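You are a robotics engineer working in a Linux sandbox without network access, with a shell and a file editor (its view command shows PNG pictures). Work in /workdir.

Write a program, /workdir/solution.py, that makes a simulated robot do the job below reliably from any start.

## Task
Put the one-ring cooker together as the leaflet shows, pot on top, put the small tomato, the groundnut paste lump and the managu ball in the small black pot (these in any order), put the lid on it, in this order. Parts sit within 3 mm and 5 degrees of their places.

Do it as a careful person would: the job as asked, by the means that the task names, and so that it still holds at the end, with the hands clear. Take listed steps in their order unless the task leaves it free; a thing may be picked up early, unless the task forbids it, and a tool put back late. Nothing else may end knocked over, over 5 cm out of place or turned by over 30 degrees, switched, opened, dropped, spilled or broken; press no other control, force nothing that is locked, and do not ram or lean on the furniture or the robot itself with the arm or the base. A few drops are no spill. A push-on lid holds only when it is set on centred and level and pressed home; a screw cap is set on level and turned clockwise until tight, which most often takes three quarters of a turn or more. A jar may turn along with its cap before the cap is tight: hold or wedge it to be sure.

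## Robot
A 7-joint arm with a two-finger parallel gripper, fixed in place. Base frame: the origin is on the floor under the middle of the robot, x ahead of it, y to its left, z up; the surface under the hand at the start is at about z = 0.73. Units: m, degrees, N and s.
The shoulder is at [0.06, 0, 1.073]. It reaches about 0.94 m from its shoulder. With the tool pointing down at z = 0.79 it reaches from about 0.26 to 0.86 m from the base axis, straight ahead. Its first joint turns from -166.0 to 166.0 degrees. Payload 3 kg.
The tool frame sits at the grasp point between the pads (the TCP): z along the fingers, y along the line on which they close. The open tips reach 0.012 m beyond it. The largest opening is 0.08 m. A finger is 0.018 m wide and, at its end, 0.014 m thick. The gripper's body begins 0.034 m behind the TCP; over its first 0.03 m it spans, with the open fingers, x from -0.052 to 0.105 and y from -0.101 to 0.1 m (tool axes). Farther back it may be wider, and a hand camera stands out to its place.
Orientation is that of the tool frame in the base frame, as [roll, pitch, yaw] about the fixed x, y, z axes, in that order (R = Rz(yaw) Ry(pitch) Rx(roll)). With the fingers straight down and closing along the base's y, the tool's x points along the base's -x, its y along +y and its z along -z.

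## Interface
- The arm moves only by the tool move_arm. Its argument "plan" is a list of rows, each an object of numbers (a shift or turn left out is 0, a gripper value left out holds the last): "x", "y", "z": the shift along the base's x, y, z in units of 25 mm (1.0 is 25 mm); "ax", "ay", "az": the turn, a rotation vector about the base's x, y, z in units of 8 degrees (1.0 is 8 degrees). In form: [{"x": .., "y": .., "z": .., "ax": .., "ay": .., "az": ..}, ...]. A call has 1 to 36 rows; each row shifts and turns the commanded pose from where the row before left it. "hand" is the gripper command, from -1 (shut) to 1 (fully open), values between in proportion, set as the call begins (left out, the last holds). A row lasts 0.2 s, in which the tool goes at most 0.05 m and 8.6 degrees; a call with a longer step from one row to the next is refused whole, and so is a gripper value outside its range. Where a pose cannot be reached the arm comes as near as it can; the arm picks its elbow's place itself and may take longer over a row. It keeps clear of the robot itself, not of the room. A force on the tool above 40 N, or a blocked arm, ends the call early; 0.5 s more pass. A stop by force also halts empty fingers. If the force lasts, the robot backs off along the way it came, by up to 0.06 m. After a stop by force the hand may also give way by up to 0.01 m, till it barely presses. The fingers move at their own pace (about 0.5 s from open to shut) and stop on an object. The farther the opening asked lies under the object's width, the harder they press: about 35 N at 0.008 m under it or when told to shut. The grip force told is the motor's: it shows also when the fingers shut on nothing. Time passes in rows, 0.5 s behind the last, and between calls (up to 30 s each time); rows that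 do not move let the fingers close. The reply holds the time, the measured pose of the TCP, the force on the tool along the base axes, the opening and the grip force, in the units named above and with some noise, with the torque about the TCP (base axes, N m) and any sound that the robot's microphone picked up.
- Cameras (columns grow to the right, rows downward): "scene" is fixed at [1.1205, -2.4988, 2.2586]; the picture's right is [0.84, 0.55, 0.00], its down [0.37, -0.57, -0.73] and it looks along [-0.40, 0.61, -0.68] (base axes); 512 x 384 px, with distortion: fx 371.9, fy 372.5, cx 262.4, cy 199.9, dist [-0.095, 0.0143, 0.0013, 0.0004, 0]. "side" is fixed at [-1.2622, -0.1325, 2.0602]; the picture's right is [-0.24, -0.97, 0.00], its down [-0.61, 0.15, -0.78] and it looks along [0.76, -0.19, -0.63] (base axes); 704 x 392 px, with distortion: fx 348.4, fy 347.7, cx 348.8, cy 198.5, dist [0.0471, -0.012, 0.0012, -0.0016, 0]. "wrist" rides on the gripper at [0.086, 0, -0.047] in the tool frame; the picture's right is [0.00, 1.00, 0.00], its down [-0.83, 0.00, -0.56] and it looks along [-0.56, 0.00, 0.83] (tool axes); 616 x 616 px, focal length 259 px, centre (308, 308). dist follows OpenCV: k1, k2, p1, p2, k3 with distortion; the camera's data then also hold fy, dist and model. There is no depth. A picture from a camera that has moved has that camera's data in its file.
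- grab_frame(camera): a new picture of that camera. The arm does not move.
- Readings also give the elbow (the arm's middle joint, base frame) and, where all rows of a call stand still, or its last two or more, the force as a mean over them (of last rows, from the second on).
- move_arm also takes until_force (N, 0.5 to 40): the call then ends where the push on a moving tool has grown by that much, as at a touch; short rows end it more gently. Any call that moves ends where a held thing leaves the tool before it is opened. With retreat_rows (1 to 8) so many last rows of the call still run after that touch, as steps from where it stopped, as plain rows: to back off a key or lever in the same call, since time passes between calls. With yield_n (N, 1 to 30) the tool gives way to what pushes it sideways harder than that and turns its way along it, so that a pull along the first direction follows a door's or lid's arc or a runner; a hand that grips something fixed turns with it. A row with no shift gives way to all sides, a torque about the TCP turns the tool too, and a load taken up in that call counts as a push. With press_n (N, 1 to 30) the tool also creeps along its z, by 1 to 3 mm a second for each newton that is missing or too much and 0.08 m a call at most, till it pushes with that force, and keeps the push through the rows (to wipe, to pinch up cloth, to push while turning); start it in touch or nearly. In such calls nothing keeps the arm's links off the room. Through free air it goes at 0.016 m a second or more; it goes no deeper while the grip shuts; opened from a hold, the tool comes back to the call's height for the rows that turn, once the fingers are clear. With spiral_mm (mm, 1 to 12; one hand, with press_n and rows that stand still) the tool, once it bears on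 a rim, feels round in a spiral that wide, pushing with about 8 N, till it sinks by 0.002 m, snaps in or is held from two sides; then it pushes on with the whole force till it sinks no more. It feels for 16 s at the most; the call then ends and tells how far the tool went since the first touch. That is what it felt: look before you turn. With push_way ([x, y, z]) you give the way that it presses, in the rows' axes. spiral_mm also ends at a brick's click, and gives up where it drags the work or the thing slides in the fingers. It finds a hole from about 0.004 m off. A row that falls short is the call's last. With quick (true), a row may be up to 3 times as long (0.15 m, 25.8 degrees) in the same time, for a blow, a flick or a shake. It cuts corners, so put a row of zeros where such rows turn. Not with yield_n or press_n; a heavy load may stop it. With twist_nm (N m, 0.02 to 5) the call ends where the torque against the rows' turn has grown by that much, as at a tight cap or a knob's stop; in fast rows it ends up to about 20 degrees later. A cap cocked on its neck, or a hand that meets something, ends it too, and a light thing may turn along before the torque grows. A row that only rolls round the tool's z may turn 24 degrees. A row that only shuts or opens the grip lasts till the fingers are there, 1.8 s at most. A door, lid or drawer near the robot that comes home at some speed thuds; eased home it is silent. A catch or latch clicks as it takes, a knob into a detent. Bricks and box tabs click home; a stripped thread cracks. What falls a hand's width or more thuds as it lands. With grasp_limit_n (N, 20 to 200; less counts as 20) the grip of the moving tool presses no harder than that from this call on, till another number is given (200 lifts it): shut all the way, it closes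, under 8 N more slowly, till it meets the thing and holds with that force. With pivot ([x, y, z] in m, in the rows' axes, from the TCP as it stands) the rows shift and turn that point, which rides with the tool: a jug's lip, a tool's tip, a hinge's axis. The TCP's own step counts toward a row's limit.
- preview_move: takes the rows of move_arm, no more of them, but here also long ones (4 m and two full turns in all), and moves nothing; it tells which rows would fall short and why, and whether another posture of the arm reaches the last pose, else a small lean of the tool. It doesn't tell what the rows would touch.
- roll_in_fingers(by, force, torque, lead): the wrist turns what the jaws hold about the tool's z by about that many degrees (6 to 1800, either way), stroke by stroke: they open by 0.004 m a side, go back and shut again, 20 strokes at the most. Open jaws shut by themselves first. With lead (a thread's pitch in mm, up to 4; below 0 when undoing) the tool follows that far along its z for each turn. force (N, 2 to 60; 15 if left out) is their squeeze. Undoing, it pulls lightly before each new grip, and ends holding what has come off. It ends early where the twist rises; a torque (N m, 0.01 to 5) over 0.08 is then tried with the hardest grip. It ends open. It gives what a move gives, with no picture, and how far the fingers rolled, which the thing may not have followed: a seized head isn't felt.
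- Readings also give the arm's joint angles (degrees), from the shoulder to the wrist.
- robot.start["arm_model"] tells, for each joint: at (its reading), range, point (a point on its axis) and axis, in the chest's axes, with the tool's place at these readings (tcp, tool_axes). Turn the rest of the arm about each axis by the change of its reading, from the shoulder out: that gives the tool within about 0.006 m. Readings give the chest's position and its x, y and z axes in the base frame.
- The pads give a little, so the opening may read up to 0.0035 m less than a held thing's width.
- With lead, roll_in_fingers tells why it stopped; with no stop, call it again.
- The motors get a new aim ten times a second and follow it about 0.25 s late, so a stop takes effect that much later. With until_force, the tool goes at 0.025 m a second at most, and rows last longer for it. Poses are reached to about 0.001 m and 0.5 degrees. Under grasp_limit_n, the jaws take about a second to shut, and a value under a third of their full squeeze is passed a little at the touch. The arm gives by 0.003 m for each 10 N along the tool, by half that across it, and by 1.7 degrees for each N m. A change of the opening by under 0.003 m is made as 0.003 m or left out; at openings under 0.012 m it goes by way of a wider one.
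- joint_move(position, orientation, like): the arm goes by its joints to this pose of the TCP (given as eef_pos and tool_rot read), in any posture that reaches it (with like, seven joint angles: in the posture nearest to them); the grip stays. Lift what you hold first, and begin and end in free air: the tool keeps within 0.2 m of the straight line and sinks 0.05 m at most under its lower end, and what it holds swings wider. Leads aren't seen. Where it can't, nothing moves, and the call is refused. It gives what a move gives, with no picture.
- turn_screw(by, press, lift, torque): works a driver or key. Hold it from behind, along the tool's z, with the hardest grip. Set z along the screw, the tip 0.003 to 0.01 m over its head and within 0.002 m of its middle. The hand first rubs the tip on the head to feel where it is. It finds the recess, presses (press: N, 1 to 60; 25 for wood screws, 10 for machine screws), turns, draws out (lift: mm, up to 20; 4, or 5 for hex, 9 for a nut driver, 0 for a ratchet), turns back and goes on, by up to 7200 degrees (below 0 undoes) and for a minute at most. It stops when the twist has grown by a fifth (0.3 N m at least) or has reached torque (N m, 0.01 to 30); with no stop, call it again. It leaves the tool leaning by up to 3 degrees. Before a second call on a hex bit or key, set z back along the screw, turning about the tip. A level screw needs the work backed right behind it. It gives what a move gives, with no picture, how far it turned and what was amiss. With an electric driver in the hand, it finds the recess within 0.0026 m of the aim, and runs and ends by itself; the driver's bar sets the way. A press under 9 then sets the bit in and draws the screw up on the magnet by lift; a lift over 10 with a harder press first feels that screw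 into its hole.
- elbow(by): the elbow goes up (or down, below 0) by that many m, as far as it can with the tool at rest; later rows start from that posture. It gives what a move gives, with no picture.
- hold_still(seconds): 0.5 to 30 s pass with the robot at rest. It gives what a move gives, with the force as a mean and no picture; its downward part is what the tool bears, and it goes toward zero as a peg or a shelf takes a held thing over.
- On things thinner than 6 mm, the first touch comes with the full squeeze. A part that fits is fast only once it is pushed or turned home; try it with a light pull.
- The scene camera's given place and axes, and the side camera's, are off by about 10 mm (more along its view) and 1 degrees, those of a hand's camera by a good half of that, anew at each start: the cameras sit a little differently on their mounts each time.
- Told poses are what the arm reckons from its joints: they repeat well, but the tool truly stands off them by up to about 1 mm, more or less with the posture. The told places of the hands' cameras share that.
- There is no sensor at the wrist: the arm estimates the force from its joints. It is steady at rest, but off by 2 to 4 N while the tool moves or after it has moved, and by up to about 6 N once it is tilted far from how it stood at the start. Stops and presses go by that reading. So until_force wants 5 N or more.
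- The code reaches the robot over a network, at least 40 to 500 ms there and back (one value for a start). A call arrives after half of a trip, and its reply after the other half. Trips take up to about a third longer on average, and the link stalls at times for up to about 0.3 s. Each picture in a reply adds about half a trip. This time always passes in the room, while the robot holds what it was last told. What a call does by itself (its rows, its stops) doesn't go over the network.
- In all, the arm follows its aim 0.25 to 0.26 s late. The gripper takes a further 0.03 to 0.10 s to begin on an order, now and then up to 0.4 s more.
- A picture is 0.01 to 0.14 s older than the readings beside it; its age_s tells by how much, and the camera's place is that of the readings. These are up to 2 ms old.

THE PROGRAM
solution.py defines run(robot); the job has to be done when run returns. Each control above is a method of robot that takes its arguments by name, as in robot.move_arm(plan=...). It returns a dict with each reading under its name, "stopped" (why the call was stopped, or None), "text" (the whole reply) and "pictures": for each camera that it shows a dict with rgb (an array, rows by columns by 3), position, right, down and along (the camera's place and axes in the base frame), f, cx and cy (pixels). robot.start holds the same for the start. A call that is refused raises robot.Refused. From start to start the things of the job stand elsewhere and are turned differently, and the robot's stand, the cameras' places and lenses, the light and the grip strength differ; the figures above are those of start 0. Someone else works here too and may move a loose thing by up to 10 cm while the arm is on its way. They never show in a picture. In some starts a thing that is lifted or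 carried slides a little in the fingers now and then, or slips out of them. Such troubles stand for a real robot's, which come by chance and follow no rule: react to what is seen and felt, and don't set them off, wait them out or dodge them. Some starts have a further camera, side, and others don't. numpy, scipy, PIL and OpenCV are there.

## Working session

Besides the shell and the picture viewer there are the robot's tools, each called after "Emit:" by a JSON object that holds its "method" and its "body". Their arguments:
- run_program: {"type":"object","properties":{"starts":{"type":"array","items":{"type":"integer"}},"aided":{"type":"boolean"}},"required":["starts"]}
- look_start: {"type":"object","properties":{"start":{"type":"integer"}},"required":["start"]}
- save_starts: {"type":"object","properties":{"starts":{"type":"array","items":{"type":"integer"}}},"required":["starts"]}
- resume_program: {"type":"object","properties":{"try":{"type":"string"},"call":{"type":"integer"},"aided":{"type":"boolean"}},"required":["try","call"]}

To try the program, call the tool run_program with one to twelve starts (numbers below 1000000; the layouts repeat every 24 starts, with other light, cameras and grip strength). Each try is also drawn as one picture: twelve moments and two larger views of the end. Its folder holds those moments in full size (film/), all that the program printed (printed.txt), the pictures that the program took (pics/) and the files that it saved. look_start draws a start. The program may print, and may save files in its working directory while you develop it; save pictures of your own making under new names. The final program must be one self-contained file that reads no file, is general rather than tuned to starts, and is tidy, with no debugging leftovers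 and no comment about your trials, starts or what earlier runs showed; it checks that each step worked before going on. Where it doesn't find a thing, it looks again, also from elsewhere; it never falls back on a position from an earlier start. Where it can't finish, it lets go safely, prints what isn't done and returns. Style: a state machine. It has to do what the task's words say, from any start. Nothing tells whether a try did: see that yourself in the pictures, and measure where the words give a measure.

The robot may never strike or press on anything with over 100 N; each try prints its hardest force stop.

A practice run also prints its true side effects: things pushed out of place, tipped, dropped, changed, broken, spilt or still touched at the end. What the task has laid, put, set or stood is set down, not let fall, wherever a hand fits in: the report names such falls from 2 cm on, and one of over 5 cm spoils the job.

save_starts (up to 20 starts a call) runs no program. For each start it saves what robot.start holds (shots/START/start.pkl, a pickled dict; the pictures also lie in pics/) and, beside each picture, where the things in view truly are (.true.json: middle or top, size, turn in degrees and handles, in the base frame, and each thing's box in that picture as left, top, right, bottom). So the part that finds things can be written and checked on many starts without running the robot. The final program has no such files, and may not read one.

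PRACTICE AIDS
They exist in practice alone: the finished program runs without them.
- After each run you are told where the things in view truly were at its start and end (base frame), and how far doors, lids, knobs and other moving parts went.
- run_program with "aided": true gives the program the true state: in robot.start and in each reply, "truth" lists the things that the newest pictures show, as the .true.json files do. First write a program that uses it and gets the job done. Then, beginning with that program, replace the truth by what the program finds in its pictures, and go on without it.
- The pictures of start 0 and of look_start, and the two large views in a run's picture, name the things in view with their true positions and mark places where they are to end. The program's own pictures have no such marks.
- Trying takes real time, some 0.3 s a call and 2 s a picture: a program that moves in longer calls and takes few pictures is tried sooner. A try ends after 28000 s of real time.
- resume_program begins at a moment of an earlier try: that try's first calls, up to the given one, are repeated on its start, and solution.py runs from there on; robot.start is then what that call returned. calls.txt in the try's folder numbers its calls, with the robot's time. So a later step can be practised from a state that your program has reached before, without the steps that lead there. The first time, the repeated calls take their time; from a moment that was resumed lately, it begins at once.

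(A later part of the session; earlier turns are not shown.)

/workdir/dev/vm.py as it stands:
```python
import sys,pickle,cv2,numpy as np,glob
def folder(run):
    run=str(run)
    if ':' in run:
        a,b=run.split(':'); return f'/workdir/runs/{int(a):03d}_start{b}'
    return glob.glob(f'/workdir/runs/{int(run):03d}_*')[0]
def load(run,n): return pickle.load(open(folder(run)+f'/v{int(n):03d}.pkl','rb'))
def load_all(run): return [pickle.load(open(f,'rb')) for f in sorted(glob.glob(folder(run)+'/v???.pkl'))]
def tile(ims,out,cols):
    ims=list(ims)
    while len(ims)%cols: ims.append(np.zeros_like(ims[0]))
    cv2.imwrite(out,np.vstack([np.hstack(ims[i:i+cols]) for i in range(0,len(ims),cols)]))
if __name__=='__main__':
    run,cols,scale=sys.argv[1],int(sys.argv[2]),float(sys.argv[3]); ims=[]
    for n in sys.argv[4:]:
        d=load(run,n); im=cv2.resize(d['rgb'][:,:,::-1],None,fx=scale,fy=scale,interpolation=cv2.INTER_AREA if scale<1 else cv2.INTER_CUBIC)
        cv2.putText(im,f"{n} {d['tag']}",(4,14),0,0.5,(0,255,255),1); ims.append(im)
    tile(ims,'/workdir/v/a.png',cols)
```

```bash
cd /workdir; cat src/d_plan.py src/e_arm.py
```

```text
# ------------------------------------------------------------------ room for the hand

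class Clutter:
    """Whatever else stands on the table: the space that no picture has shown to be empty."""

    def __init__(self, centre):
        self.sheet = Sheet(centre, 0.7, 0.007)
        self.levels = TABLE + np.arange(0, 0.32, 0.012)
        self.filled = np.ones((self.sheet.size, self.sheet.size, len(self.levels)), bool)
        self.seen = np.zeros(self.filled.shape[:2], bool)

    def carve(self, view, poses):
        """Empties what lies in front of the bare table or above a known thing in this picture."""
        floor = np.where(view.paints['table'] + view.paints['leaf'] > 0.4, 0, np.inf).astype(np.float32)
        for kind, pose in sorted(poses.items(), key=lambda item: item[1].p[2] + item[0].height):
            for corners in (pose(solid) for solid in kind.solids):
                pixels = view.project(corners)
                if pixels.min() > -1e4:
                    hull, top = cv2.convexHull(np.int32(pixels)), corners[:, 2].max()
                    cv2.fillConvexPoly(floor, hull, top)
                    cv2.polylines(floor, [hull], True, top, 7)
        floor = cv2.dilate(np.where(view.clear > 0, floor, np.inf).astype(np.float32), np.ones((7, 7)))
        i, j, k = np.nonzero(self.filled)
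        u, v = np.rint(view.project(np.c_[self.sheet.xy[i, j], self.levels[k]])).astype(int).T
        shown = (u >= 0) & (u < floor.shape[1]) & (v >= 0) & (v < floor.shape[0])
        i, j, k, u, v = (a[shown] for a in (i, j, k, u, v))
        self.filled[i, j, k] = self.levels[k] < floor[v, u]
        self.seen |= sample(view.clear, self.sheet.pixels(view, TABLE)) > 0.99

    def forget(self, poses):
        """Takes the known things, and the blind corners beside them, out of the clutter."""
        for kind, pose in poses.items():
            patch = np.zeros(self.filled.shape[:2], np.uint8)
            cv2.fillConvexPoly(patch, cv2.convexHull(self.sheet.index(pose(kind.points))[:, ::-1].astype(np.int32)), 1)
            near = cv2.distanceTransform(1 - patch, cv2.DIST_L2, 3) * self.sheet.cell < (0.05 if kind in FOODS else 0.025)
            self.filled &= ~(near[..., None] & (self.levels < pose.p[2] + kind.height + 0.04))

    def lean_leaflet(self, cooker):
        """Empties the space over the leaflet, which leans back behind the cooker."""
        x, y = ((self.sheet.xy - cooker.p[:2]) @ cooker.R[:2, :2]).transpose(2, 0, 1)
        foot = x[self.filled[..., 0] & (x > 0.11) & (abs(y) < 0.18)].min(initial=0.2)
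        face = TABLE + 0.02 + LEAFLET_SLOPE * (x - foot)
        self.filled &= ~(((x >= foot) & (abs(y) < 0.28))[..., None] & (self.levels > face[..., None]))

    def heights(self):
        """The top of the clutter that stands on the table, for each cell."""
        table = np.zeros(self.seen.shape, np.uint8)
        bare = cv2.erode(np.uint8(~self.filled[..., 0]), np.ones((3, 3)))
        _, patches, stats, _ = cv2.connectedComponentsWithStats(bare)
        largest = patches == 1 + stats[1:, cv2.CC_STAT_AREA].argmax()
        cv2.fillConvexPoly(table, cv2.convexHull(cv2.findNonZero(np.uint8(largest))), 1)
        inside = cv2.erode(table & self.seen, np.ones((13, 13)))
        stack = np.cumprod(self.filled, axis=2).sum(2) * inside
        return np.where(stack > 0, self.levels[stack.astype(int) - 1] + 0.006, 0)


def lattice(xs, ys, z, pitch=0.01):
    return np.array(list(product(*(np.linspace(a, b, int((b - a) / pitch) + 2) for a, b in (xs, ys)), [z])))


HAND_BODY = np.vstack([lattice((-0.022, 0.022), (-0.101, 0.101), -0.034),
                       lattice((0.022, 0.105), (-0.045, 0.045), -0.034),
                       *[lattice((x, x), (-0.101, 0.101), z) for x, z in ((0.034, -0.045), (-0.034, -0.045))],
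                       *[lattice((x, x), (-0.101, 0.101), z) for x in (-0.034, 0.034) for z in (-0.075, -0.1)],
                       lattice((-0.052, -0.052), (-0.06, 0.06), -0.055), lattice((0.11, 0.11), (-0.045, 0.045), -0.08),
                       lathe((0.055, -0.11), (0.06, -0.14), (0.06, -0.17), count=16)])
WRIST_BALL = lathe((0.02, -0.065), (0.048, -0.048), (0.068, 0), count=10)
FULL_STRETCH = 0.714


def finger_points(opening):
    one = np.vstack([lattice((-0.009, 0.009), (opening / 2, opening / 2 + thick), z, 0.005)
                     for thick, z in ((0.013, 0.012), (0.016, -0.005), (0.022, -0.02), (0.028, -0.034))])
    return np.vstack([one, one * [1, -1, 1]])


def wrist_of(tool):
    """The point in which the wrist's axes cross."""
    along = tool.R[:, 2]
    flange = tool.p - 0.207 * along - SHOULDER
    outward = flange - flange @ along * along
    return SHOULDER + flange - 0.088 * outward / np.linalg.norm(outward)


def stretch(tool):
    return np.linalg.norm(wrist_of(tool) - SHOULDER)


def spin_and_lean(tool):
    """The tool's spin, counted within the last joint's range, and its lean in its own axes."""
    swing = Rotation.align_vectors([tool.R[:, 2]], [-UP])[0].as_matrix()
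    middle = azimuth(tool.p) + 45
    spin = middle + wrap(Pose(tool.p, swing.T @ tool.R @ FINGERS_DOWN).yaw - middle)
    return spin, Rotation.from_matrix(hand_pose(tool.p, spin).R.T @ tool.R).as_rotvec(degrees=True)


def course(tool):
    """A pose as azimuth, radius, height, spin, pitch and roll: what changes evenly on a move."""
    spin, (roll, pitch, _) = spin_and_lean(tool)
    return np.array([azimuth(tool.p), gap(tool.p, SHOULDER), tool.p[2], spin, pitch, roll])


def between(start, end, shares):
    """Poses on the way from one to another, on an arc round the shoulder and drawn in where out of reach."""
    a, b, path = course(start), course(end), []
    for share in shares:
        heading, radius, z, *angles = a + share * (b - a)
        excess = stretch(hand_pose(polar(heading, radius, z), *angles)) - FULL_STRETCH - 0.003
        path.append(hand_pose(polar(heading, radius - 1.1 * max(0, excess), z), *angles))
    return path


def arm_points(tool):
    """Points on the underside of the hand's body, the wrist and the forearm."""
    wrist = wrist_of(tool)
    joints = (tool.p - 0.207 * tool.R[:, 2], wrist, wrist + 0.15 * (SHOULDER - wrist), wrist + 0.3 * (SHOULDER - wrist))
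    return np.vstack([tool(HAND_BODY), *(joint + WRIST_BALL for joint in joints)])


class Terrain:
    """The height of everything on the table, swollen by a few margins."""
    MARGINS = (0.003, 0.006, 0.012, 0.021)

    def __init__(self, clutter, poses):
        self.sheet = Sheet(clutter.sheet.xy.mean((0, 1)), 0.7, 0.003)
        height = np.float32(clutter.heights()[tuple(clutter.sheet.index(self.sheet.xy).transpose(2, 0, 1))])
        for kind, pose in poses.items():
            for corners in (pose(solid) for solid in kind.solids):
                layer = np.zeros_like(height)
                cv2.fillConvexPoly(layer, cv2.convexHull(self.sheet.index(corners)[:, ::-1].astype(np.int32)),
                                   corners[:, 2].max())
                if kind is POT:
                    layer[np.linalg.norm(self.sheet.xy - pose.p[:2], axis=2) < POT_MOUTH] = pose.p[2] + POT_FLOOR
                np.maximum(height, layer, out=height)
        sizes = [2 * round(margin / self.sheet.cell) + 1 for margin in self.MARGINS]
        self.swollen = np.array([cv2.dilate(height, cv2.getStructuringElement(cv2.MORPH_ELLIPSE, (size, size))) + margin
                                 for size, margin in zip(sizes, self.MARGINS)])

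    def shortfall(self, points):
        """How far the points would have to rise to keep each margin."""
        i, j = self.sheet.index(points).T
        return (self.swollen[:, i, j] - points[:, 2]).max(1)

    def cost(self, tool, opening):
        """How awkward a pose of the hand is; infinite where it is out of reach or touches something."""
        reach = max(stretch(tool), stretch(tool.raised(0.08)))
        twist = abs(wrap(Pose(tool.p, tool.R @ FINGERS_DOWN).yaw - azimuth(tool.p) - 45))
        if reach > FULL_STRETCH or twist > 158:
            return np.inf
        body, tips = self.shortfall(arm_points(tool)) > 0, self.shortfall(tool(finger_points(opening))) > 0
        if body[0] or tips[0] or tool(HAND_BODY)[:, 2].min() < TABLE + 0.012:
            return np.inf
        return body @ (0, 3, 1.5, 0.7) + tips @ (0, 2, 1, 0.4) + max(0, reach - 0.695) * 60 + max(0, twist - 125) * 0.05


# ------------------------------------------------------------------ ways to hold the things

@dataclass
class Grasp:
    hand: Pose
    opening: float
    cost: float


def pinches(contact, lowest, opening, spins, pitches, rolls=(0,)):
    """Grasps with the pads' lower middle on a point of the thing and their tips above `lowest`."""
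    for spin, pitch, roll in product(spins, pitches, rolls):
        hand = hand_pose(contact, spin, pitch, roll) @ Pose(np.array([0, 0, -0.005]))
        hand = hand.raised(max(0, lowest - hand(finger_points(opening))[:, 2].min()))
        yield Grasp(hand, opening, 0.025 * abs(pitch) + 0.5 * abs(roll))


def ways_to_hold():
    spins, pitches = range(0, 360, 10), (-15, -8, 0, 8, 15, 22, 29, 36, 43)
    ways = {CROWN: [*pinches((0, 0, 0.0125), 0.007, 0.074, spins, pitches, (-3, 0, 3))],
            CAP: [*pinches((0, 0, 0.0105), 0.005, 0.072, spins, pitches, (-3, 0, 3))],
            LID: [*pinches((0, 0, 0.030), 0.0225, 0.052, spins, pitches)], SUPPORT: [], POT: []}
    for kind in FOODS:
        ways[kind] = [*pinches((0, 0, kind.height / 2 + 0.002), 0.004, 2 * kind.radius + 0.013, spins, pitches[:7])]
    for side in range(0, 360, 90):
        ways[SUPPORT] += pinches(0.046 * unit(side) + 0.036 * UP, 0, 0.026, (side, side + 180), pitches[1:7])
    for side, camera in product([*range(40, 141, 10), *range(220, 321, 10)], (90, -90)):
        hand = hand_pose(POT_RIM * unit(side) + (POT_HEIGHT - 0.018) * UP, side + camera)
        ways[POT].append(Grasp(hand, 0.03, 0.015 * abs(wrap(side - camera / 90 * 50, 180))))
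    return ways


@dataclass
class Seat:
    """Where a part belongs: centred on its parents, so high above the first one's foot and so turned against it."""
    parents: tuple
    height: float
    yaw: float = 0
    period: float = 0


SEATS = {CROWN: Seat((COOKER,), 0.062, 0, 15), CAP: Seat((CROWN,), 0.014), SUPPORT: Seat((COOKER,), DECK, 0, 90),
         POT: Seat((COOKER, SUPPORT), 0.104, 90, 180), LID: Seat((POT,), 0.072)}
HELD_WIDTH = {CROWN: 0.057, CAP: 0.0545, SUPPORT: 0.0055, POT: 0.005, LID: 0.031}
FOOD_SQUEEZE = {TOMATO: 2.0, MANAGU: 2.0, PASTE: 1.3}


def seat(kind, poses, yaw):
    """The pose in which a part belongs that is nearest to the given yaw."""
    place = SEATS[kind]
    base, middle = poses[place.parents[0]], np.mean([poses[parent].p for parent in place.parents], axis=0)
    if place.period:
        yaw += wrap(base.yaw + place.yaw - yaw, place.period)
    return level([*middle[:2], base.p[2] + place.height], yaw)


def release_opening(kind):
    return 2 * kind.radius + 0.005 if kind in FOODS else HELD_WIDTH[kind] + 0.015


def landings(kind, hand, poses, terrain):
    """Poses of the hand in which the thing it holds is at its place: [(cost, pose)]."""
    opening = release_opening(kind)
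    if kind not in FOODS:
        tools = [seat(kind, poses, yaw) @ hand for yaw in range(0, 360, SEATS[kind].period or 15)]
        return [(terrain.cost(tool, opening), tool) for tool in tools]
    pot, found = poses[POT], []
    others = [poses[other].p for other in FOODS if other is not kind and other in poses and in_pot(poses[other], pot)]
    for radius, side in [(0, 0), *product((0.02, 0.033), range(0, 360, 10))]:
        point = pot.p + radius * unit(side) + (POT_HEIGHT - 0.0305) * UP
        gaps = np.array([gap(point, other) for other in others])
        crowding = 1000 * np.maximum(0, 0.054 - gaps).sum() + 100 * abs(gaps - 0.057).sum() + 300 * (0.033 - radius)
        for spin in range(side, side + 360, 180 if radius > 0.03 else 30):
            found.append((crowding + terrain.cost(hand_pose(point, spin), opening), hand_pose(point, spin)))
    return found


def looking_at(point, distance, spin, pitch=0.0):
    """The pose of the hand that shows a point in the middle of the picture."""
    aim = hand_pose(point, spin, pitch)
    return aim @ Pose(-CAMERA - distance * np.array([-0.562, 0, 0.827]))


# ------------------------------------------------------------------ the arm

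class Arm:
    """Moves the robot between poses and keeps its last readings."""

    def __init__(self, robot):
        self.robot, self.bias = robot, np.zeros(3)
        self.note(robot.start)
        camera = camera_pose(robot.start['pictures']['wrist'])
        self.mount = Pose(CAMERA, self.tool.R.T @ camera.R)
        self.bias = camera.p - self.tool(CAMERA)  # brings the arm's readings in line with the camera's
        self.note(robot.start)

    def note(self, reply):
        self.tool = Pose(reply['eef_pos'] + self.bias, Rotation.from_euler('xyz', reply['tool_rot'], degrees=True).as_matrix())
        self.opening, self.squeeze, self.stopped = reply['opening'], reply['finger_force'], reply['stopped']

    def follow(self, path, **options):
        """Runs through the poses, one to a row, and comes to rest. False if it was stopped."""
        rows = []
        for before, after in zip([self.tool, *path], path):
            rotation = Rotation.from_matrix(after.R @ before.R.T).as_rotvec(degrees=True)
            values = [*(after.p - before.p) / 0.025, *rotation / 8]
            rows.append(dict(zip(('x', 'y', 'z', 'ax', 'ay', 'az'), map(float, values))))
        rows += [{}, {}]
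        for first in range(0, len(rows), 36):
            self.note(self.robot.move_arm(plan=rows[first:first + 36], **options))
            if self.stopped:
                return False
        return True

    def go(self, *targets, pace=0.04, **options):
        """Goes through the targets, at most `pace` metres to a row. True if it arrived."""
        path = []
        for start, end in zip([self.tool, *targets], targets):
            a, b = course(start), course(end)
            length = np.linalg.norm((b - a)[:3] * [np.radians(max(a[1], b[1])), 1, 1])
            turning = abs(b[3] - a[3]) + np.linalg.norm((b - a)[4:])
            steps = np.ones(int(max(length / pace, turning / 7.5)) + 1)
            if len(steps) > 1 and pace > 0.005:
                steps = np.r_[0.5, steps[1:], 0.5]
            path += between(start, end, np.cumsum(steps) / steps.sum())
        return self.follow(path, **options) and self.near(targets[-1], 0.004, 2.5)

    def near(self, target, distance, angle):
        return np.linalg.norm(self.tool.p - target.p) < distance and self.tool.angle_to(target) < angle

    def settle(self, target):
        """Takes out what is left of the way to a pose; the joints stick, so whole corrections overshoot."""
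        for _ in range(4):
            if self.near(target, 0.0007, 0.6):
                break
            if not self.follow(between(self.tool, target, [0.7])):
                return False
        return self.near(target, 0.002, 1.5)

    def set_opening(self, width):
        self.note(self.robot.move_arm(plan=[{}] * 3, hand=grip_command(width)))

    def picture(self, lens):
        picture = self.robot.grab_frame(camera='wrist')['pictures']['wrist']
        self.tool = camera_pose(picture) @ self.mount.inverse()
        return View(picture, self.tool, self.opening, lens)


def grip_command(width):
    return float(np.clip(width / 0.04 - 1, -1, 1))
```

```bash
cd /workdir; cat src/f_job.py; cat dev/harness.py dev/build.py
```

```text
# ------------------------------------------------------------------ the job

class State(Enum):
    FIND_COOKER = auto()
    SURVEY = auto()
    CHOOSE = auto()
    SEARCH = auto()
    APPROACH = auto()
    GRASP = auto()
    CARRY = auto()
    SET_DOWN = auto()
    VERIFY = auto()
    RECOVER = auto()
    FINISH = auto()
    END = auto()


HIGH = TABLE + 0.39
HOVER = 0.05
BARE = ('table', 'leaf')
VISITS = {State.FIND_COOKER: 2, State.SEARCH: 6, State.APPROACH: 12, State.CARRY: 9, State.VERIFY: 5}


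class Job:
    """The state machine. Each state is a method of the same name that returns the next state."""

    def __init__(self, robot):
        self.arm, self.lens = Arm(robot), Lens()
        self.ways = ways_to_hold()
        self.poses, self.clutter = {}, None
        self.done, self.visits = [], Counter()
        self.kind = None    # the thing being worked on
        self.way = None     # how it is to be held
        self.grip = None    # its pose in the tool frame while it is held
        self.origin = None  # the hand's pose where it was taken
        self.failed = []    # poses of the hand that the arm did not get to

    def run(self):
        state = State.FIND_COOKER
        while state is not State.END:
            self.visits[state, self.kind] += 1
            if self.visits[state, self.kind] > VISITS.get(state, np.inf):
                state = State.FINISH
            try:
                state = getattr(self, state.name.lower())()
            except self.arm.robot.Refused as refusal:
                print(f'Refused: {refusal}')
                state = State.END if state is State.FINISH else State.FINISH
        missing = [kind.name for kind in JOB if kind not in self.done]
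        print('Not in place: ' + ', '.join(missing) if missing else 'The cooker is built, the pot is filled and covered.')

    # -------------------------------------------------------------- states

    def find_cooker(self):
        self.arm.go(self.arm.tool.raised(max(0, HIGH - self.arm.tool.p[2])), hand=1.0)
        views = []
        for heading in (np.clip(azimuth(self.arm.tool.p), -60, 60), 0, -45, -80, 45, 80):
            if not self.arm.go(hand_pose(polar(heading, 0.45, HIGH), heading)):
                break
            views.append(self.arm.picture(self.lens))
            self.lens.table = table_colour(views)
            if self.lens.table is None:
                continue
            for likeness, pose in spot(views[-1:], COOKER, polar(heading, 0.6, TABLE), 0.5, TABLE, BARE):
                facing_away = level(pose.p, azimuth(pose.p) + wrap(pose.yaw - azimuth(pose.p), 90))
                poses = fit(views[-1:], {COOKER: facing_away}, {COOKER: Leeway((0.02, 0.02, 0.01), (1e-3, 1e-3, 5))}, 0.015)
                if likeness > 0.25 and agreement(views[-1:], COOKER, poses)[0] > 0.75:
                    self.poses = {COOKER: level([*poses[COOKER].p[:2], TABLE], poses[COOKER].yaw)}
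                    return State.SURVEY
        return State.FIND_COOKER

    def survey(self):
        """Looks over the table, calibrates the camera on the cooker and finds everything else."""
        views = self.overview()
        cooker = self.poses[COOKER].p
        for spin in (100, -80):
            if self.arm.go(looking_at(cooker + DECK * UP, 0.25, azimuth(cooker) + spin)):
                views.append(self.arm.picture(self.lens))
        if len(views) < 5:
            return State.FINISH
        self.lens.table = table_colour(views)
        self.poses = fit(views, self.poses, {COOKER: resting(COOKER)}, 0.015, calibrate=True)
        if agreement(views, COOKER, self.poses)[0] < 0.7:
            self.lens.mount = Pose(np.zeros(3))
            return State.FIND_COOKER
        self.lens.calibrated = True
        for view in views:
            view.mask_hand()
        for kind in JOB:
            self.locate(views[:6], kind, self.workplace(), 0.55, anywhere=False)
        rigid = {kind: resting(kind) for kind in self.poses if kind not in FOODS}
        self.poses = fit(views, self.poses, rigid, 0.002, calibrate=True)
        self.clutter = Clutter(self.workplace())
        for view in views:
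            self.clutter.carve(view, self.poses)
        self.clutter.forget(self.poses)
        self.clutter.lean_leaflet(self.poses[COOKER])
        return State.CHOOSE

    def choose(self):
        self.kind, self.failed = next((kind for kind in JOB if kind not in self.done), None), []
        if self.kind is None:
            return State.FINISH
        return State.APPROACH if self.kind in self.poses else State.SEARCH

    def search(self):
        """Looks for the thing round the place where it was last, then all over the table."""
        last = self.poses.pop(self.kind, None)
        if last is not None:
            ground = np.array([*last.p[:2], TABLE + 0.03])
            if self.locate(self.look_round(ground, 0.33, 3), self.kind, ground, 0.25):
                return State.APPROACH
        self.arm.go(self.arm.tool.raised(max(0, HIGH - self.arm.tool.p[2])))
        if self.locate(self.overview(), self.kind, self.workplace(), 0.6):
            return State.APPROACH
        return State.SEARCH

    def approach(self):
        """Comes down over the thing in two steps, and looks each time whether it is still there."""
        self.way = self.plan()
        if self.way is None:
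            return State.SEARCH
        for height in (0.10, 0.04):
            before = self.poses[self.kind]
            above = (before @ self.way.hand).raised(height)
            if not self.travel(above, hand=grip_command(self.way.opening)):
                self.failed.append(above)
                return State.RECOVER
            if not self.track([self.look()], self.kind):
                return State.SEARCH
            if gap(before.p, self.poses[self.kind].p) > 0.005 or before.angle_to(self.poses[self.kind]) > 6:
                return State.APPROACH
        return State.GRASP

    def grasp(self):
        hand = self.poses[self.kind] @ self.way.hand
        if not (self.arm.go(hand.raised(0.033), hand, pace=0.004, until_force=8) and self.arm.settle(hand)):
            self.failed.append(hand)
            return State.RECOVER
        if not (self.close_gently() if self.kind in FOODS else self.close_firmly()):
            self.arm.set_opening(self.way.opening)
            self.arm.go(self.arm.tool.raised(0.05))
            return State.SEARCH
        self.grip, self.origin = self.way.hand.inverse(), self.arm.tool
        return State.CARRY

    def carry(self):
        if not self.arm.go(self.arm.tool.raised(0.02), pace=0.005):
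            return State.RECOVER
        cost, landing = self.best_landing(self.grip.inverse(), self.terrain(self.kind), self.arm.tool)
        if cost == np.inf:
            return State.FINISH
        if not self.travel(landing.raised(HOVER), pace=0.025):
            self.failed.append(landing)
            return State.RECOVER
        return State.SET_DOWN

    def set_down(self):
        """Lines the held thing up over its place by sight, lowers it until it is there and lets go."""
        if not (self.lower_food() if self.kind in FOODS else self.lower_part()):
            return State.RECOVER
        self.poses[self.kind], self.grip = self.arm.tool @ self.grip, None
        self.arm.set_opening(max(self.arm.opening + 0.007, release_opening(self.kind)))
        self.arm.go(self.arm.tool.raised(0.03), pace=0.005)
        self.arm.go(self.arm.tool.raised(0.06))
        return State.VERIFY

    def verify(self):
        """Measures where the thing has come to rest; what is not in its place is taken again."""
        kind = self.kind
        if kind in FOODS:
            views = self.look_round(self.poses[POT].p + 0.03 * UP, 0.26, 1, pitches=(30, 22))
            self.measure(views, (COOKER, POT))
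            for each in [other for other in FOODS if other in self.done] + [kind]:
                inside = self.locate(views, each, self.poses[POT].p, 0.06) and in_pot(self.poses[each], self.poses[POT])
            if not inside:
                return State.SEARCH
            if not self.seated(POT, 0.0028):
                self.done.remove(POT)
        else:
            views = self.look_round(self.poses[kind].p + kind.height / 2 * UP, 0.13 + kind.radius, 2)
            self.measure(views, SEATS[kind].parents)
            if not self.track(views, kind, askew(kind)):
                return State.SEARCH
            if not self.seated(kind, 0.0018 if self.visits[State.VERIFY, kind] < 3 else 0.0027):
                return State.APPROACH
            self.poses[kind] = level([*self.poses[kind].p[:2], seat(kind, self.poses, 0).p[2]], self.poses[kind].yaw)
        self.done.append(kind)
        return State.CHOOSE

    def recover(self):
        """After a move that failed: backs off, and finds out whether the thing is still in the hand."""
        was_held = self.grip is not None
        if was_held:
            self.poses[self.kind] = self.arm.tool @ self.grip
        self.arm.go(self.arm.tool.raised(0.04), pace=0.015)
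        if not was_held:
            return State.APPROACH
        if self.still_held(self.look()):
            return State.CARRY
        self.grip, self.failed = None, []
        self.arm.set_opening(0.08)
        return State.SEARCH

    def finish(self):
        """Puts back what is still held and takes the hand clear."""
        if self.grip is not None:
            if self.travel(self.origin.raised(0.02), pace=0.025):
                self.arm.go(self.origin.raised(-0.002), pace=0.001, until_force=5)
            else:
                self.arm.go(self.arm.tool.raised(TABLE - self.arm.tool.p[2]), pace=0.002, until_force=5)
            self.grip = None
            self.arm.set_opening(release_opening(self.kind))
        self.arm.go(self.arm.tool.raised(max(0, HIGH - 0.07 - self.arm.tool.p[2])))
        heading = azimuth(self.arm.tool.p)
        self.arm.go(hand_pose(polar(heading, 0.45, HIGH), heading + 45))
        return State.END

    # -------------------------------------------------------------- looking

    def workplace(self):
        return self.poses[COOKER]([-0.1, 0, 0])

    def overview(self):
        """Pictures of the table from the robot's side and from above its far part."""
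        heading, radius = azimuth(self.poses[COOKER].p), gap(self.poses[COOKER].p, SHOULDER)
        near = [hand_pose(polar(heading + off, 0.45, HIGH), heading + off) for off in (-33, 0, 33)]
        far = [hand_pose(polar(heading + off, min(radius + 0.04, 0.82), HIGH - 0.06), heading + off + 180, 30)
               for off in (23, 0, -23)]
        return [self.arm.picture(self.lens) for pose in near + far if self.arm.go(pose)]

    def look(self):
        """Takes a picture, and notes from it what is free and whether anything has been moved."""
        view = self.arm.picture(self.lens)
        if self.grip is not None:
            self.poses[self.kind] = self.arm.tool @ self.grip
        for kind in [kind for kind in self.poses if kind is not self.kind and kind not in self.done]:
            share, tried = agreement([view], kind, self.poses)
            if tried > 50 and share < 0.2:
                self.locate([view], kind, self.poses[kind].p, 0.13, anywhere=False)
        self.clutter.carve(view, self.poses)
        return view

    def look_round(self, point, distance, count, pitches=(0, 15, 30)):
        """Pictures of a point from so many different sides."""
        terrain, views, spins = self.terrain(), [], []
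        options = [(spin, looking_at(point, distance + farther, spin, pitch), 30 * farther + 0.02 * abs(pitch - pitches[0]))
                   for spin, pitch, farther in product(azimuth(point) + np.arange(-90, 181, 15), pitches, (0, 0.05, 0.1))]
        options = [(spin, pose, cost + terrain.cost(pose.raised(-0.02), 0.08)) for spin, pose, cost in options
                   if stretch(pose) < FULL_STRETCH]
        for _ in range(count):
            now = course(self.arm.tool)[3]
            rated = [(cost + 0.005 * abs(spin - now), spin, pose) for spin, pose, cost in options
                     if cost < np.inf and all(abs(spin - other) > 70 for other in spins)]
            if rated:
                _, spin, pose = min(rated, key=lambda option: option[0])
                spins.append(spin)
                if self.travel(pose):
                    views.append(self.look())
        return views or [self.look()]

    def rests(self, kind, anywhere):
        """What the thing may lie on: (height, colours round it, the thing that bounds the place)."""
        rests = [(TABLE + BOARD, ('white', 'table'), None)] if kind in FOODS else []
        if kind not in FOODS or anywhere:
            rests.append((TABLE, BARE, None))
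        if anywhere:
            rests.append((TABLE + DECK, ('brown', 'red', 'black', 'table'), COOKER))
            if kind in FOODS and POT in self.poses:
                rests.append((self.poses[POT].p[2] + POT_FLOOR, tuple(set(PAINTS) - {kind.marks[0][0]}), POT))
            if kind in SEATS and all(parent in self.poses for parent in SEATS[kind].parents):
                rests.append((seat(kind, self.poses, 0).p[2], ('brown', 'red', 'black', 'table'), COOKER))
        return rests

    def locate(self, views, kind, near, within, anywhere=True):
        """Finds the thing within a distance of a point. True if it was found."""
        found = []
        for height, ground, holder in self.rests(kind, anywhere) if views else []:
            for likeness, pose in spot(views, kind, near, within, height, ground):
                if likeness < (0.3 if kind in FOODS else 0.1):
                    continue
                if holder and gap(pose.p, self.poses[holder].p) > holder.radius:
                    continue
                for leeway, trust in [(resting(kind), 1)] + [(askew(kind), 0.8)] * (anywhere and len(views) > 1):
                    poses = fit(views, self.poses | {kind: pose}, {kind: leeway}, 0.006)
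                    share = agreement(views, kind, poses)[0]
                    if share > enough(kind) and not (kind in (CROWN, CAP) and has_bore(views, kind, poses[kind])):
                        found.append((share * trust * np.sqrt(likeness), poses[kind]))
        if found:
            self.shift(kind, max(found, key=lambda option: option[0])[1])
            if self.clutter:
                self.clutter.forget({kind: self.poses[kind]})
        return bool(found)

    def shift(self, kind, pose):
        """Notes a thing's new pose; what stands on the cooker goes with it."""
        if kind is COOKER:
            pose = level(pose.p, self.poses[COOKER].yaw + wrap(pose.yaw - self.poses[COOKER].yaw, 90))
            for part in self.done:
                self.poses[part] = pose @ self.poses[COOKER].inverse() @ self.poses[part]
        self.poses[kind] = pose

    def track(self, views, kind, leeway=None):
        """Measures a thing that should be about where it was, or else looks close by. True if it was seen."""
        poses = fit(views, self.poses, {kind: leeway or resting(kind)}, 0.006)
        if agreement(views, kind, poses)[0] > enough(kind) and paint_share(views, kind, poses[kind]) > 0.2:
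            self.shift(kind, poses[kind])
            return True
        return self.locate(views, kind, self.poses[kind].p, 0.13, anywhere=len(views) > 1)

    def measure(self, views, kinds):
        """Makes the poses of things that stand still more exact, as far as they show."""
        for kind in kinds:
            leeway = Leeway((0.001, 0.001, 1e-5), (1e-3, 1e-3, 1 if kind.period else 1e-3))
            poses = fit(views, self.poses, {kind: leeway}, 0.003)
            share, tried = agreement(views, kind, poses)
            if share > enough(kind) and tried > 30:
                self.shift(kind, poses[kind])

    def seated(self, kind, tolerance):
        pose = self.poses[kind]
        place = seat(kind, self.poses, pose.yaw)
        twist = abs(wrap(pose.yaw - place.yaw)) if kind.period else 0
        return gap(pose.p, place.p) < tolerance and abs(pose.p[2] - place.p[2]) < 0.0025 and max(pose.tilt, twist) < 3.5

    def still_held(self, view):
        """Whether the thing is in the hand; if so, its pose there is measured."""
        kind = self.kind
        if kind not in FOODS and self.arm.opening < 0.5 * HELD_WIDTH[kind]:
            return False
        twist = 1e-3 if kind in FOODS else 1
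        steady = Leeway((0.0012, 0.0005, 0.001), np.array([0.3, 0.5, 1]) * twist, view.tool)
        slid = Leeway((0.004, 0.001, 0.005), np.array([5 if kind is POT else 1, 6, 5]) * twist, view.tool)
        fits = [fit([view], self.poses, {kind: steady}, 0.002),
                fit([view], fit([view], self.poses, {kind: slid}, 0.006 + 0.08 * kind.radius), {kind: slid}, 0.003)]
        shares = [agreement([view], kind, poses)[0] for poses in fits]
        poses = fits[int(shares[1] > shares[0] + 0.12)]
        if kind in FOODS and self.arm.squeeze < 0.5 and paint_share([view], kind, poses[kind]) < 0.2:
            return False
        if max(shares) > enough(kind) - 0.15:
            self.poses[kind] = by_its_teeth(view, poses) if kind is CROWN else poses[kind]
            self.grip = view.tool.inverse() @ self.poses[kind]
        return True

    # -------------------------------------------------------------- planning and moving

    def terrain(self, without=None):
        return Terrain(self.clutter, {kind: pose for kind, pose in self.poses.items() if kind is not without})

    def shunned(self, tool):
        """A cost for poses like those that the arm did not get to."""
        return 4 * sum(gap(tool.p, other.p) < 0.03 and tool.angle_to(other) < 20 for other in self.failed)

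    def best_landing(self, hand, terrain, start):
        spin = course(start)[3]
        rated = [(cost + self.shunned(tool) + 0.004 * abs(course(tool)[3] - spin), tool)
                 for cost, tool in landings(self.kind, hand, self.poses, terrain) if cost < np.inf]
        return min(rated, key=lambda option: option[0], default=(np.inf, None))

    def plan(self):
        """The way to hold the thing that leaves most room, both where it lies and where it is to go."""
        terrain, pose = self.terrain(self.kind), self.poses[self.kind]
        rated = [(way.cost + terrain.cost(pose @ way.hand, way.opening) + self.shunned(pose @ way.hand), way)
                 for way in self.ways[self.kind]]
        lowest, best = np.inf, None
        for cost, way in sorted(rated, key=lambda option: option[0])[:1 if self.kind in FOODS else 120]:
            if cost >= lowest:
                break
            cost += self.best_landing(way.hand, terrain, pose @ way.hand)[0]
            if cost < lowest:
                lowest, best = cost, way
        return best

    def travel(self, target, pace=0.04, **options):
        """Goes to a pose: up, across over everything on the way, and down."""
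        start, held = self.arm.tool, self.grip is not None
        if gap(start.p, target.p) < 0.006 and start.angle_to(target) < 7:
            return self.arm.go(target, pace=min(pace, 0.02), **options)
        terrain = self.terrain(self.kind if held else None)
        below = np.vstack([finger_points(0.03), finger_points(0.08)])
        if held:
            below = np.vstack([below, self.grip(underside(self.kind))])
        height = max(pose.p[2] + terrain.shortfall(np.vstack([arm_points(pose), pose(below)]))[-1]
                     for pose in between(start, target, np.linspace(0, 1, 40)))
        stops = [pose.raised(height - pose.p[2]) for pose in (start, target) if height > pose.p[2]]
        return self.arm.go(*stops, target, pace=pace, **options)

    def close_firmly(self):
        self.arm.set_opening(0)
        return abs(self.arm.opening - HELD_WIDTH[self.kind]) < 0.003

    def close_gently(self):
        """Narrows the grip in small steps, each from a wider opening, until the food is just held."""
        width = 2 * self.kind.radius
        for opening in np.arange(width + 0.003, 0.68 * width, -0.0013):
            self.arm.set_opening(opening)
            if self.arm.squeeze > FOOD_SQUEEZE[self.kind]:
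                return True
            self.arm.set_opening(opening + 0.004)
        return False

    def lower_part(self):
        """True if the part has come to bear at the height of its seat."""
        kind = self.kind
        for _ in range(3):
            view = self.look()
            if not self.still_held(view):
                return False
            self.measure([view], SEATS[kind].parents)
            hand = seat(kind, self.poses, (view.tool @ self.grip).yaw) @ self.grip.inverse()
            if self.arm.near(hand.raised(HOVER), 0.005, 2) or not self.arm.go(hand.raised(HOVER), pace=0.01):
                break
        if not (self.arm.go(hand.raised(0.012), pace=0.008) and self.arm.settle(hand.raised(0.012))):
            return False
        self.arm.go(self.arm.tool.raised(-0.02), pace=0.001, until_force=5)
        return bool(self.arm.stopped) and self.arm.tool.p[2] - hand.p[2] < 0.004 and self.arm.opening > 0.5 * HELD_WIDTH[kind]

    def lower_food(self):
        view = self.look()
        if not self.still_held(view):
            return False
        self.measure([view], (COOKER, POT))
        hand = Pose(np.array([*self.arm.tool.p[:2], self.poses[POT].p[2] + POT_HEIGHT - 0.032]), self.arm.tool.R)
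        self.arm.go(hand.raised(0.012), pace=0.01)
        self.arm.go(hand, pace=0.0015, until_force=5)
        return self.arm.tool.p[2] - hand.p[2] < 0.008


def enough(kind):
    """The share of a thing's outline that has to be seen for it to count as found."""
    return 0.45 if kind in FOODS else 0.6


def underside(kind):
    return np.vstack([kind.points, lattice((-1, 1), (-1, 1), 0, 0.25) * kind.radius * 0.7])


def run(robot):
    Job(robot).run()


# ================================================================== development harness
import sys, pickle, time, traceback
_NAMES={'one-ring cooker':COOKER,'burner crown':CROWN,'little burner cap':CAP,'square pan support':SUPPORT,'small black pot':POT,'steel pot lid':LID,'small tomato':TOMATO,'groundnut paste lump':PASTE,'managu ball':MANAGU}
class _Spy:
    def __init__(s,robot):
        s.r=robot; s.start=robot.start; s.Refused=robot.Refused; s.n=0; s.rec=[]; s.truth={}; s.keep(robot.start,'start',{})
    def keep(s,r,name,kw):
        d={k:v for k,v in r.items() if k not in('pictures','arm_model')}
        d['pictures']={c:{k:v for k,v in p.items() if k!='rgb'} for c,p in (r.get('pictures') or {}).items()}
        s.rec.append((name,d))
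        s.fresh=set()
        for t in (r.get('truth') or []) if d['pictures'] else []:
            if t['name'] in _NAMES and 'centre' in t: s.truth[_NAMES[t['name']]]=t; s.fresh.add(_NAMES[t['name']])
    def __getattr__(s,name):
        def call(**kw):
            r=getattr(s.r,name)(**kw); s.n+=1; s.keep(r,name,kw)
            if name=='grab_frame': print(f'  #{s.n} PIC')
            else:
                t=Pose(np.array(r['eef_pos']),Rotation.from_euler('xyz',r['tool_rot'],degrees=True).as_matrix()); c=course(t)
                print(f"  #{s.n} {r['time_s']}s n{len(kw.get('plan',[]))}",{k:round(v,3) for k,v in kw.items() if k!='plan' and np.isscalar(v)} or '',r['eef_pos'],f"s{c[3]-c[0]:.0f} p{c[4]:.1f} r{c[5]:.1f} w{r['opening']} g{r['finger_force']} F{r['force']}",('STOP '+r['stopped'][:70]) if r['stopped'] else '', r.get('sound') or r.get('sounds') or '')
            return r
        return call
def _p(p): return f"{np.round(p.p,4).tolist()} y{p.yaw:.1f} t{p.tilt:.1f}"
def _err(job,k):
    t=job.arm.robot.truth.get(k)
    if t is None or k not in job.poses or k not in job.arm.robot.fresh: return ''
    p=job.poses[k]; c=p([-0.002 if k is COOKER else 0,0,k.height/2 if k is not COOKER else 0.039])
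    return f"err{np.round((c-t['centre'])*1000,1).tolist()} dy{wrap(p.yaw-t['yaw'],k.period or 15):.1f} tt{t['tilt']}"
def _ag(v,k,j): return '%.2f/%d'%agreement(v,k,j.poses)+' c%.2f'%paint_share(v,k,j.poses[k])
def _wrap(name,after):
    f=getattr(Job,name)
    def g(self,*a,**kw):
        t=time.process_time(); r=f(self,*a,**kw); after(self,a,r,time.process_time()-t); return r
    setattr(Job,name,g)
def _state(name):
    def after(j,a,r,t):
        print(f"== {name} {j.kind.name if j.kind else ''} -> {r.name} cpu{t:.1f}")
        if name=='survey':
            pickle.dump((j.lens.mount.p,j.lens.mount.R,j.lens.table,j.arm.bias,{k.name:(p.p,p.R) for k,p in j.poses.items()},np.packbits(j.clutter.filled),j.clutter.seen,j.workplace()),open('survey.pkl','wb'))
            print('bias',np.round(j.arm.bias*1000,2))
            print('mount',np.round(j.lens.mount.p*1000,2),np.round(Rotation.from_matrix(j.lens.mount.R).as_rotvec(degrees=True),2))
            j.arm.robot.fresh=set(j.arm.robot.truth)
            for k,p in j.poses.items(): print('   ',k.name,_p(p),_err(j,k))
    _wrap(name,after)
for _s in State:
    if _s is not State.END: _state(_s.name.lower())
_wrap('track',lambda j,a,r,t:print('   track',a[1].name,r,_p(j.poses[a[1]]),_ag(a[0],a[1],j),_err(j,a[1])))
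_wrap('locate',lambda j,a,r,t:print('   locate',a[1].name,r,*((_p(j.poses[a[1]]),_ag(a[0],a[1],j),_err(j,a[1])) if r else ())))
_wrap('measure',lambda j,a,r,t:[print('   measure',k.name,_p(j.poses[k]),_ag(a[0],k,j),_err(j,k)) for k in a[1]])
_wrap('still_held',lambda j,a,r,t:print('   held',r,_p(j.poses[j.kind]),'slid',np.round((j.grip.p-j.way.hand.inverse().p)*1000,1),_ag([a[0]],j.kind,j),_err(j,j.kind)))
_wrap('seated',lambda j,a,r,t:print('   seated',a[0].name,r,np.round((j.poses[a[0]].p-seat(a[0],j.poses,0).p)*1000,1),_p(j.poses[a[0]])))
_wrap('plan',lambda j,a,r,t:print('   plan',r and (np.round(course(j.poses[j.kind]@r.hand),3).tolist(),round(j.terrain(j.kind).cost(j.poses[j.kind]@r.hand,r.opening),2)),f'cpu{t:.1f}'))
def run(robot):
    out=sys.stdout; sys.stdout=open('log.txt','w',buffering=1); spy=_Spy(robot); job=Job(spy)
    try: job.run()
    except Exception: traceback.print_exc(file=sys.stdout); print('CRASH',file=out)
    pickle.dump(spy.rec,open('rec.pkl','wb')); sys.stdout=out
    print('done',len(job.done),'calls',spy.n,{f'{s.name}:{k.name if k else ""}':n for (s,k),n in job.visits.items() if n>1 and s in VISITS or s in(State.SEARCH,State.RECOVER)})
import sys,glob
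src=''.join(open(f).read() for f in sorted(glob.glob('/workdir/src/?_*.py')))
open('/workdir/dev/sol.py','w').write(src)
open('/workdir/solution.py','w').write(src+('' if 'final' in sys.argv else open('/workdir/dev/harness.py').read()))
```

```bash
cd /workdir; cat dev/lib.py dev/t_plan.py dev/t_why.py dev/t_lip.py; ls runs
```

```text
import sys,glob,json,types,time
sys.path.insert(0,'/workdir/dev')
from vm import *
def source(): return ''.join(open(f).read() for f in sorted(glob.glob('/workdir/src/?_*.py')))
open('/workdir/dev/sol.py','w').write(source())
from sol import *
NAMES={'one-ring cooker':COOKER,'burner crown':CROWN,'little burner cap':CAP,'square pan support':SUPPORT,'small black pot':POT,'steel pot lid':LID,'small tomato':TOMATO,'groundnut paste lump':PASTE,'managu ball':MANAGU}
def tool_of(r): return Pose(np.array(r['eef_pos']),Rotation.from_euler('xyz',r['tool_rot'],degrees=True).as_matrix())
def view_of(d,mount): 
    v=View(d,tool_of(d['reading']),d['reading']['opening'],mount); v.tag=d.get('tag'); return v
def true_poses(T):
    o={}
    for t in (T.values() if isinstance(T,dict) else T):
        k=NAMES.get(t['name'])
        if k and 'centre' in t:
            p=np.array([*t['centre'][:2],t['foot_top_z'][0]]); yaw=t['yaw']
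            if k is COOKER: yaw+=90; p+=0.002*unit(yaw)
            o[k]=level(p,yaw)
    return o
STARTS=[48,49,51,53,57,58,61,62,65,66,67,71]
def survey(s,mount=None):
    mount=mount or Lens()
    return [view_of(d,mount) for d in load_all(f'10:{s}')],true_poses(json.load(open(folder(f'10:{s}')+'/truth.json'))),mount
def show(ims,cols,out='/workdir/v/a.png'): tile([np.uint8(np.clip(i,0,255))[:,:,::-1] for i in ims],out,cols)

def draw(v,poses,reach=0.001,zoom=1,kinds=None):
    im=cv2.resize(255*(v.rgb/255)**0.8,None,fx=zoom,fy=zoom,interpolation=cv2.INTER_CUBIC)
    e=cv2.Canny(np.uint8(cv2.resize(v.clear,None,fx=zoom,fy=zoom)*255),50,100)>0; im[e]=(255,255,0)
    for k in kinds or poses:
        P,n,o,sc=trace(v,k,poses,reach); px=(v.project(P)+0.5)*zoom
        for p,oo,s in zip(px,o,sc):
            x,y=int(p[0]),int(p[1]); im[y:y+2,x:x+2]=(0,255,0) if abs(oo)<2*np.hypot(0.4,k.roughness*s) else (255,0,255)
    return im
def mstr(m): return f"{np.round(m.p*1000,2)} {np.round(Rotation.from_matrix(m.R).as_rotvec(degrees=True),3)}"
KINDS={k.name:k for k in NAMES.values()}
def calibrated(s):
    V,T,L=survey(s); m,P=pickle.load(open('/workdir/dev/cal10.pkl','rb'))[s]
    L.mount=m; L.calibrated=True
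    for v in V: v.mask_hand()
    return V,{KINDS[k]:p for k,p in P.items()},T,L
COL={'table':(0,120,0),'steel':(120,160,255),'black':(40,40,40),'brown':(140,70,0),'white':(255,255,255),'red':(255,0,0),'leaf':(0,255,0),'tan':(255,200,0)}
def classes(v):
    im=sum(v.paints[k][...,None]*np.array(c) for k,c in COL.items()); return im+(1-sum(v.paints.values()))[...,None]*np.array([160,0,160])

class Run:
    """Replay of a saved try."""
    def __init__(s,name):
        s.dir=folder(name); s.rec=pickle.load(open(s.dir+'/rec.pkl','rb'))
        mp,mR,table,s.bias,P,s.bits,s.seen,s.centre=pickle.load(open(s.dir+'/survey.pkl','rb'))
        s.lens=Lens(); s.lens.mount=Pose(mp,mR); s.lens.table=table; s.lens.calibrated=True
        s.poses={KINDS[k]:Pose(*v) for k,v in P.items()}
        d=s.rec[0][1]; s.mount=Pose(CAMERA,tool_of(d).R.T@camera_pose(d['pictures']['wrist']).R)
        s.pics=[i for i,(n,d) in enumerate(s.rec) if n=='grab_frame']
    def reading(s,n): return next(d for _,d in s.rec[n::-1] if 'eef_pos' in d)
    def view(s,n):
        p=dict(s.rec[n][1]['pictures']['wrist']); p['rgb']=cv2.imread(sorted(glob.glob(s.dir+'/pics/*_wrist.png'))[1+s.pics.index(n)])[:,:,::-1]
        return View(p,camera_pose(p)@s.mount.inverse(),s.reading(n)['opening'],s.lens)
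    def truth(s,n): return {NAMES[t['name']]:t for t in s.rec[n][1].get('truth') or [] if t['name'] in NAMES and 'centre' in t}
    def true(s,n):
        o={}
        for k,t in s.truth(n).items():
            o[k]=level(np.array(t['centre'])-[0,0,k.height/2],t['yaw'])
        o.update({k:p for k,p in true_poses(s.rec[n][1]['truth']).items() if k is COOKER})
        return o
    def job(s):
        class Fake: Refused=RuntimeError; start=s.rec[0][1]
        j=Job(Fake()); j.lens=s.lens; j.poses=dict(s.poses); j.clutter=Clutter(s.centre)
        j.clutter.filled=np.unpackbits(s.bits)[:j.clutter.filled.size].reshape(j.clutter.filled.shape)>0; j.clutter.seen=s.seen
        return j
def crop(v,poses,k,zoom=3,half=100,reach=0.001,kinds=None,plain=False):
    im=draw(v,poses,reach,zoom,kinds or [k]) if not plain else cv2.resize(255*(v.rgb/255)**0.8,None,fx=zoom,fy=zoom,interpolation=cv2.INTER_CUBIC)
    c=np.clip(v.project(poses[k]([0,0,k.height/2])),half,616-half).astype(int)
    return im[(c[1]-half)*zoom:(c[1]+half)*zoom,(c[0]-half)*zoom:(c[0]+half)*zoom]
from lib import *
import types
class Fake:
    Refused=RuntimeError
    start=dict(eef_pos=[.5,0,1.1],tool_rot=[180,0,180],opening=.08,finger_force=0,stopped=None,pictures={'wrist':dict(position=[0,0,0],right=[1,0,0],down=[0,1,0],along=[0,0,1])})
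ims=[]
for s in STARTS:
    V,P,T,L=calibrated(s); V=[v for v in V if v.tag in('near','far','close')]; L.table=table_colour(V)
    j=Job(Fake()); j.lens=L; j.poses=dict(P); j.clutter=Clutter(j.workplace()); t=time.time()
    for v in V: j.clutter.carve(v,P)
    j.clutter.forget(P); j.clutter.lean_leaflet(P[COOKER]); te=j.terrain(); t=time.time()-t
    h=np.clip((te.swollen[0]-TABLE)/0.3,0,1)**0.6; ims.append(cv2.applyColorMap(np.uint8(h*255),cv2.COLORMAP_TURBO)[::-1,::-1,::-1])
    o=[]
    for k in JOB:
        j.kind=k; t1=time.time(); w=j.plan()
        if w is None: o.append(k.name[-5:]+' NONE'); g=None
        else:
            g=j.poses[k]@w.hand; c=course(g); te=j.terrain(k); lc,land=j.best_landing(w.hand,te,g); l=course(land)
            o.append(f"{k.name[-5:]} s{c[3]-c[0]:.0f} p{c[4]:.0f} r{c[5]:.0f} c{te.cost(g,w.opening):.1f}>s{l[3]-l[0]:.0f} c{lc:.1f} ({time.time()-t1:.1f})")
            j.poses[k]=land@w.hand.inverse() if k not in FOODS else level([*land.p[:2],j.poses[POT].p[2]+POT_FLOOR])
        if g is None and k not in FOODS: j.poses[k]=seat(k,j.poses,0)
    print(s,round(t,1),' | '.join(o))
show(ims,4)
from lib import *
class Fake:
    Refused=RuntimeError
    start=dict(eef_pos=[.5,0,1.1],tool_rot=[180,0,180],opening=.08,finger_force=0,stopped=None,pictures={'wrist':dict(position=[0,0,0],right=[1,0,0],down=[0,1,0],along=[0,0,1])})
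def job(s,upto):
    V,P,T,L=calibrated(s); V=[v for v in V if v.tag in('near','far','close')]; L.table=table_colour(V)
    j=Job(Fake()); j.lens=L; j.poses=dict(P); j.clutter=Clutter(j.workplace())
    for v in V: j.clutter.carve(v,P)
    j.clutter.forget(P); j.clutter.lean_leaflet(P[COOKER])
    for k in JOB[:JOB.index(upto)]:
        if k in FOODS: j.poses.pop(k)
        else: j.poses[k]=seat(k,j.poses,0)
    j.kind=upto; return j
def why(j,n=8):
    k=j.kind; te=j.terrain(k); c=j.poses[COOKER]; R=[]
    print(k.name,'in cooker frame',c.inverse()(j.poses[k].p).round(3),'radius',round(gap(j.poses[k].p,SHOULDER),3))
    for w in j.ways[k]:
        t=j.poses[k]@w.hand; cs=course(t); re=max(stretch(t),stretch(t.raised(.08)))
        if re>0.72 or not -115<cs[3]-cs[0]<205: continue
        pts=np.vstack([arm_points(t),t(finger_points(w.opening))]); i,jj=te.sheet.index(pts).T
        d=te.swollen[0,i,jj]-pts[:,2]; m=d.argmax()
        R.append((d[m],(d>0).sum(),f"s{cs[3]-cs[0]:.0f} p{cs[4]:.0f} r{cs[5]:.0f} reach{re:.3f} pt{t.inverse()(pts[m]).round(3)} at{c.inverse()(pts[m]).round(3)} land{j.best_landing(w.hand,te,t)[0] if d[m]<0 else 0:.1f}"))
    for r in sorted(R)[:n]: print('  ',round(r[0],4),r[1],r[2])
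if __name__=='__main__':
    for s,k in ((61,CROWN),(65,PASTE),(66,LID)): why(job(s,k))
from lib import *
from scipy.optimize import minimize
D=[]
for s in STARTS[:8]:
    V,P,T,L=calibrated(s); D.append(([v for v in V if v.tag in('near','far','close')],P))
r=Run('15:75')
for n in (59,61,70,78,80): D.append(([r.view(n)],{COOKER:r.poses[COOKER]}))
body=box((-0.105, 0.105), (-0.105, 0.105), (0.008, DECK), rounding=0.009)
def test(a,z,w):
    k=Kind('c',COOKER.solids,[Edge(np.vstack([body,*around(4,box((0.09,a),(-w,w),(0.06,z)))]),REDDER)],COOKER.marks,90); O=[]
    for V,P in D:
        Q={(k if kk is COOKER else kk):p for kk,p in P.items()}
        for v in V:
            pts,n,o,sc=trace(v,k,Q,0.003); loc=Q[k].inverse()(pts); m=loc[:,2]>0.0625; el=np.degrees(np.arcsin((v.camera.p[2]-pts[:,2])/np.linalg.norm(v.camera.p-pts,axis=1)))
            O+=list(zip(o[m]/sc[m]*1000,el[m],abs(loc[m,:2]).min(1)))
    O=np.array(O); return len(O),[(lo,round(float(np.nanmedian(O[(O[:,1]>lo)&(O[:,1]<=lo+10),0])),2)) for lo in (20,30,40,50) if ((O[:,1]>lo)&(O[:,1]<=lo+10)).any()],[round(float(np.nanmedian(O[(O[:,2]>lo)&(O[:,2]<=lo+.005),0])),2) for lo in (.07,.075,.08,.085,.09) if ((O[:,2]>lo)&(O[:,2]<=lo+.005)).any()],np.nanpercentile(abs(O[:,0]),[50,80]).round(2)
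for a in ((0.096,0.0642,0.085),(0.095,0.065,0.085),(0.097,0.0635,0.085),(0.0955,0.0645,0.088)): print(a,test(*a))
003_start2
004_start2
005_start2
006_start2
007_start26
008_start26
009_start50
010_start48
010_start49
010_start51
010_start53
010_start57
010_start58
010_start61
010_start62
010_start65
010_start66
010_start67
010_start71
011_start75
012_start75
013_start75
014_start75
015_start75
```

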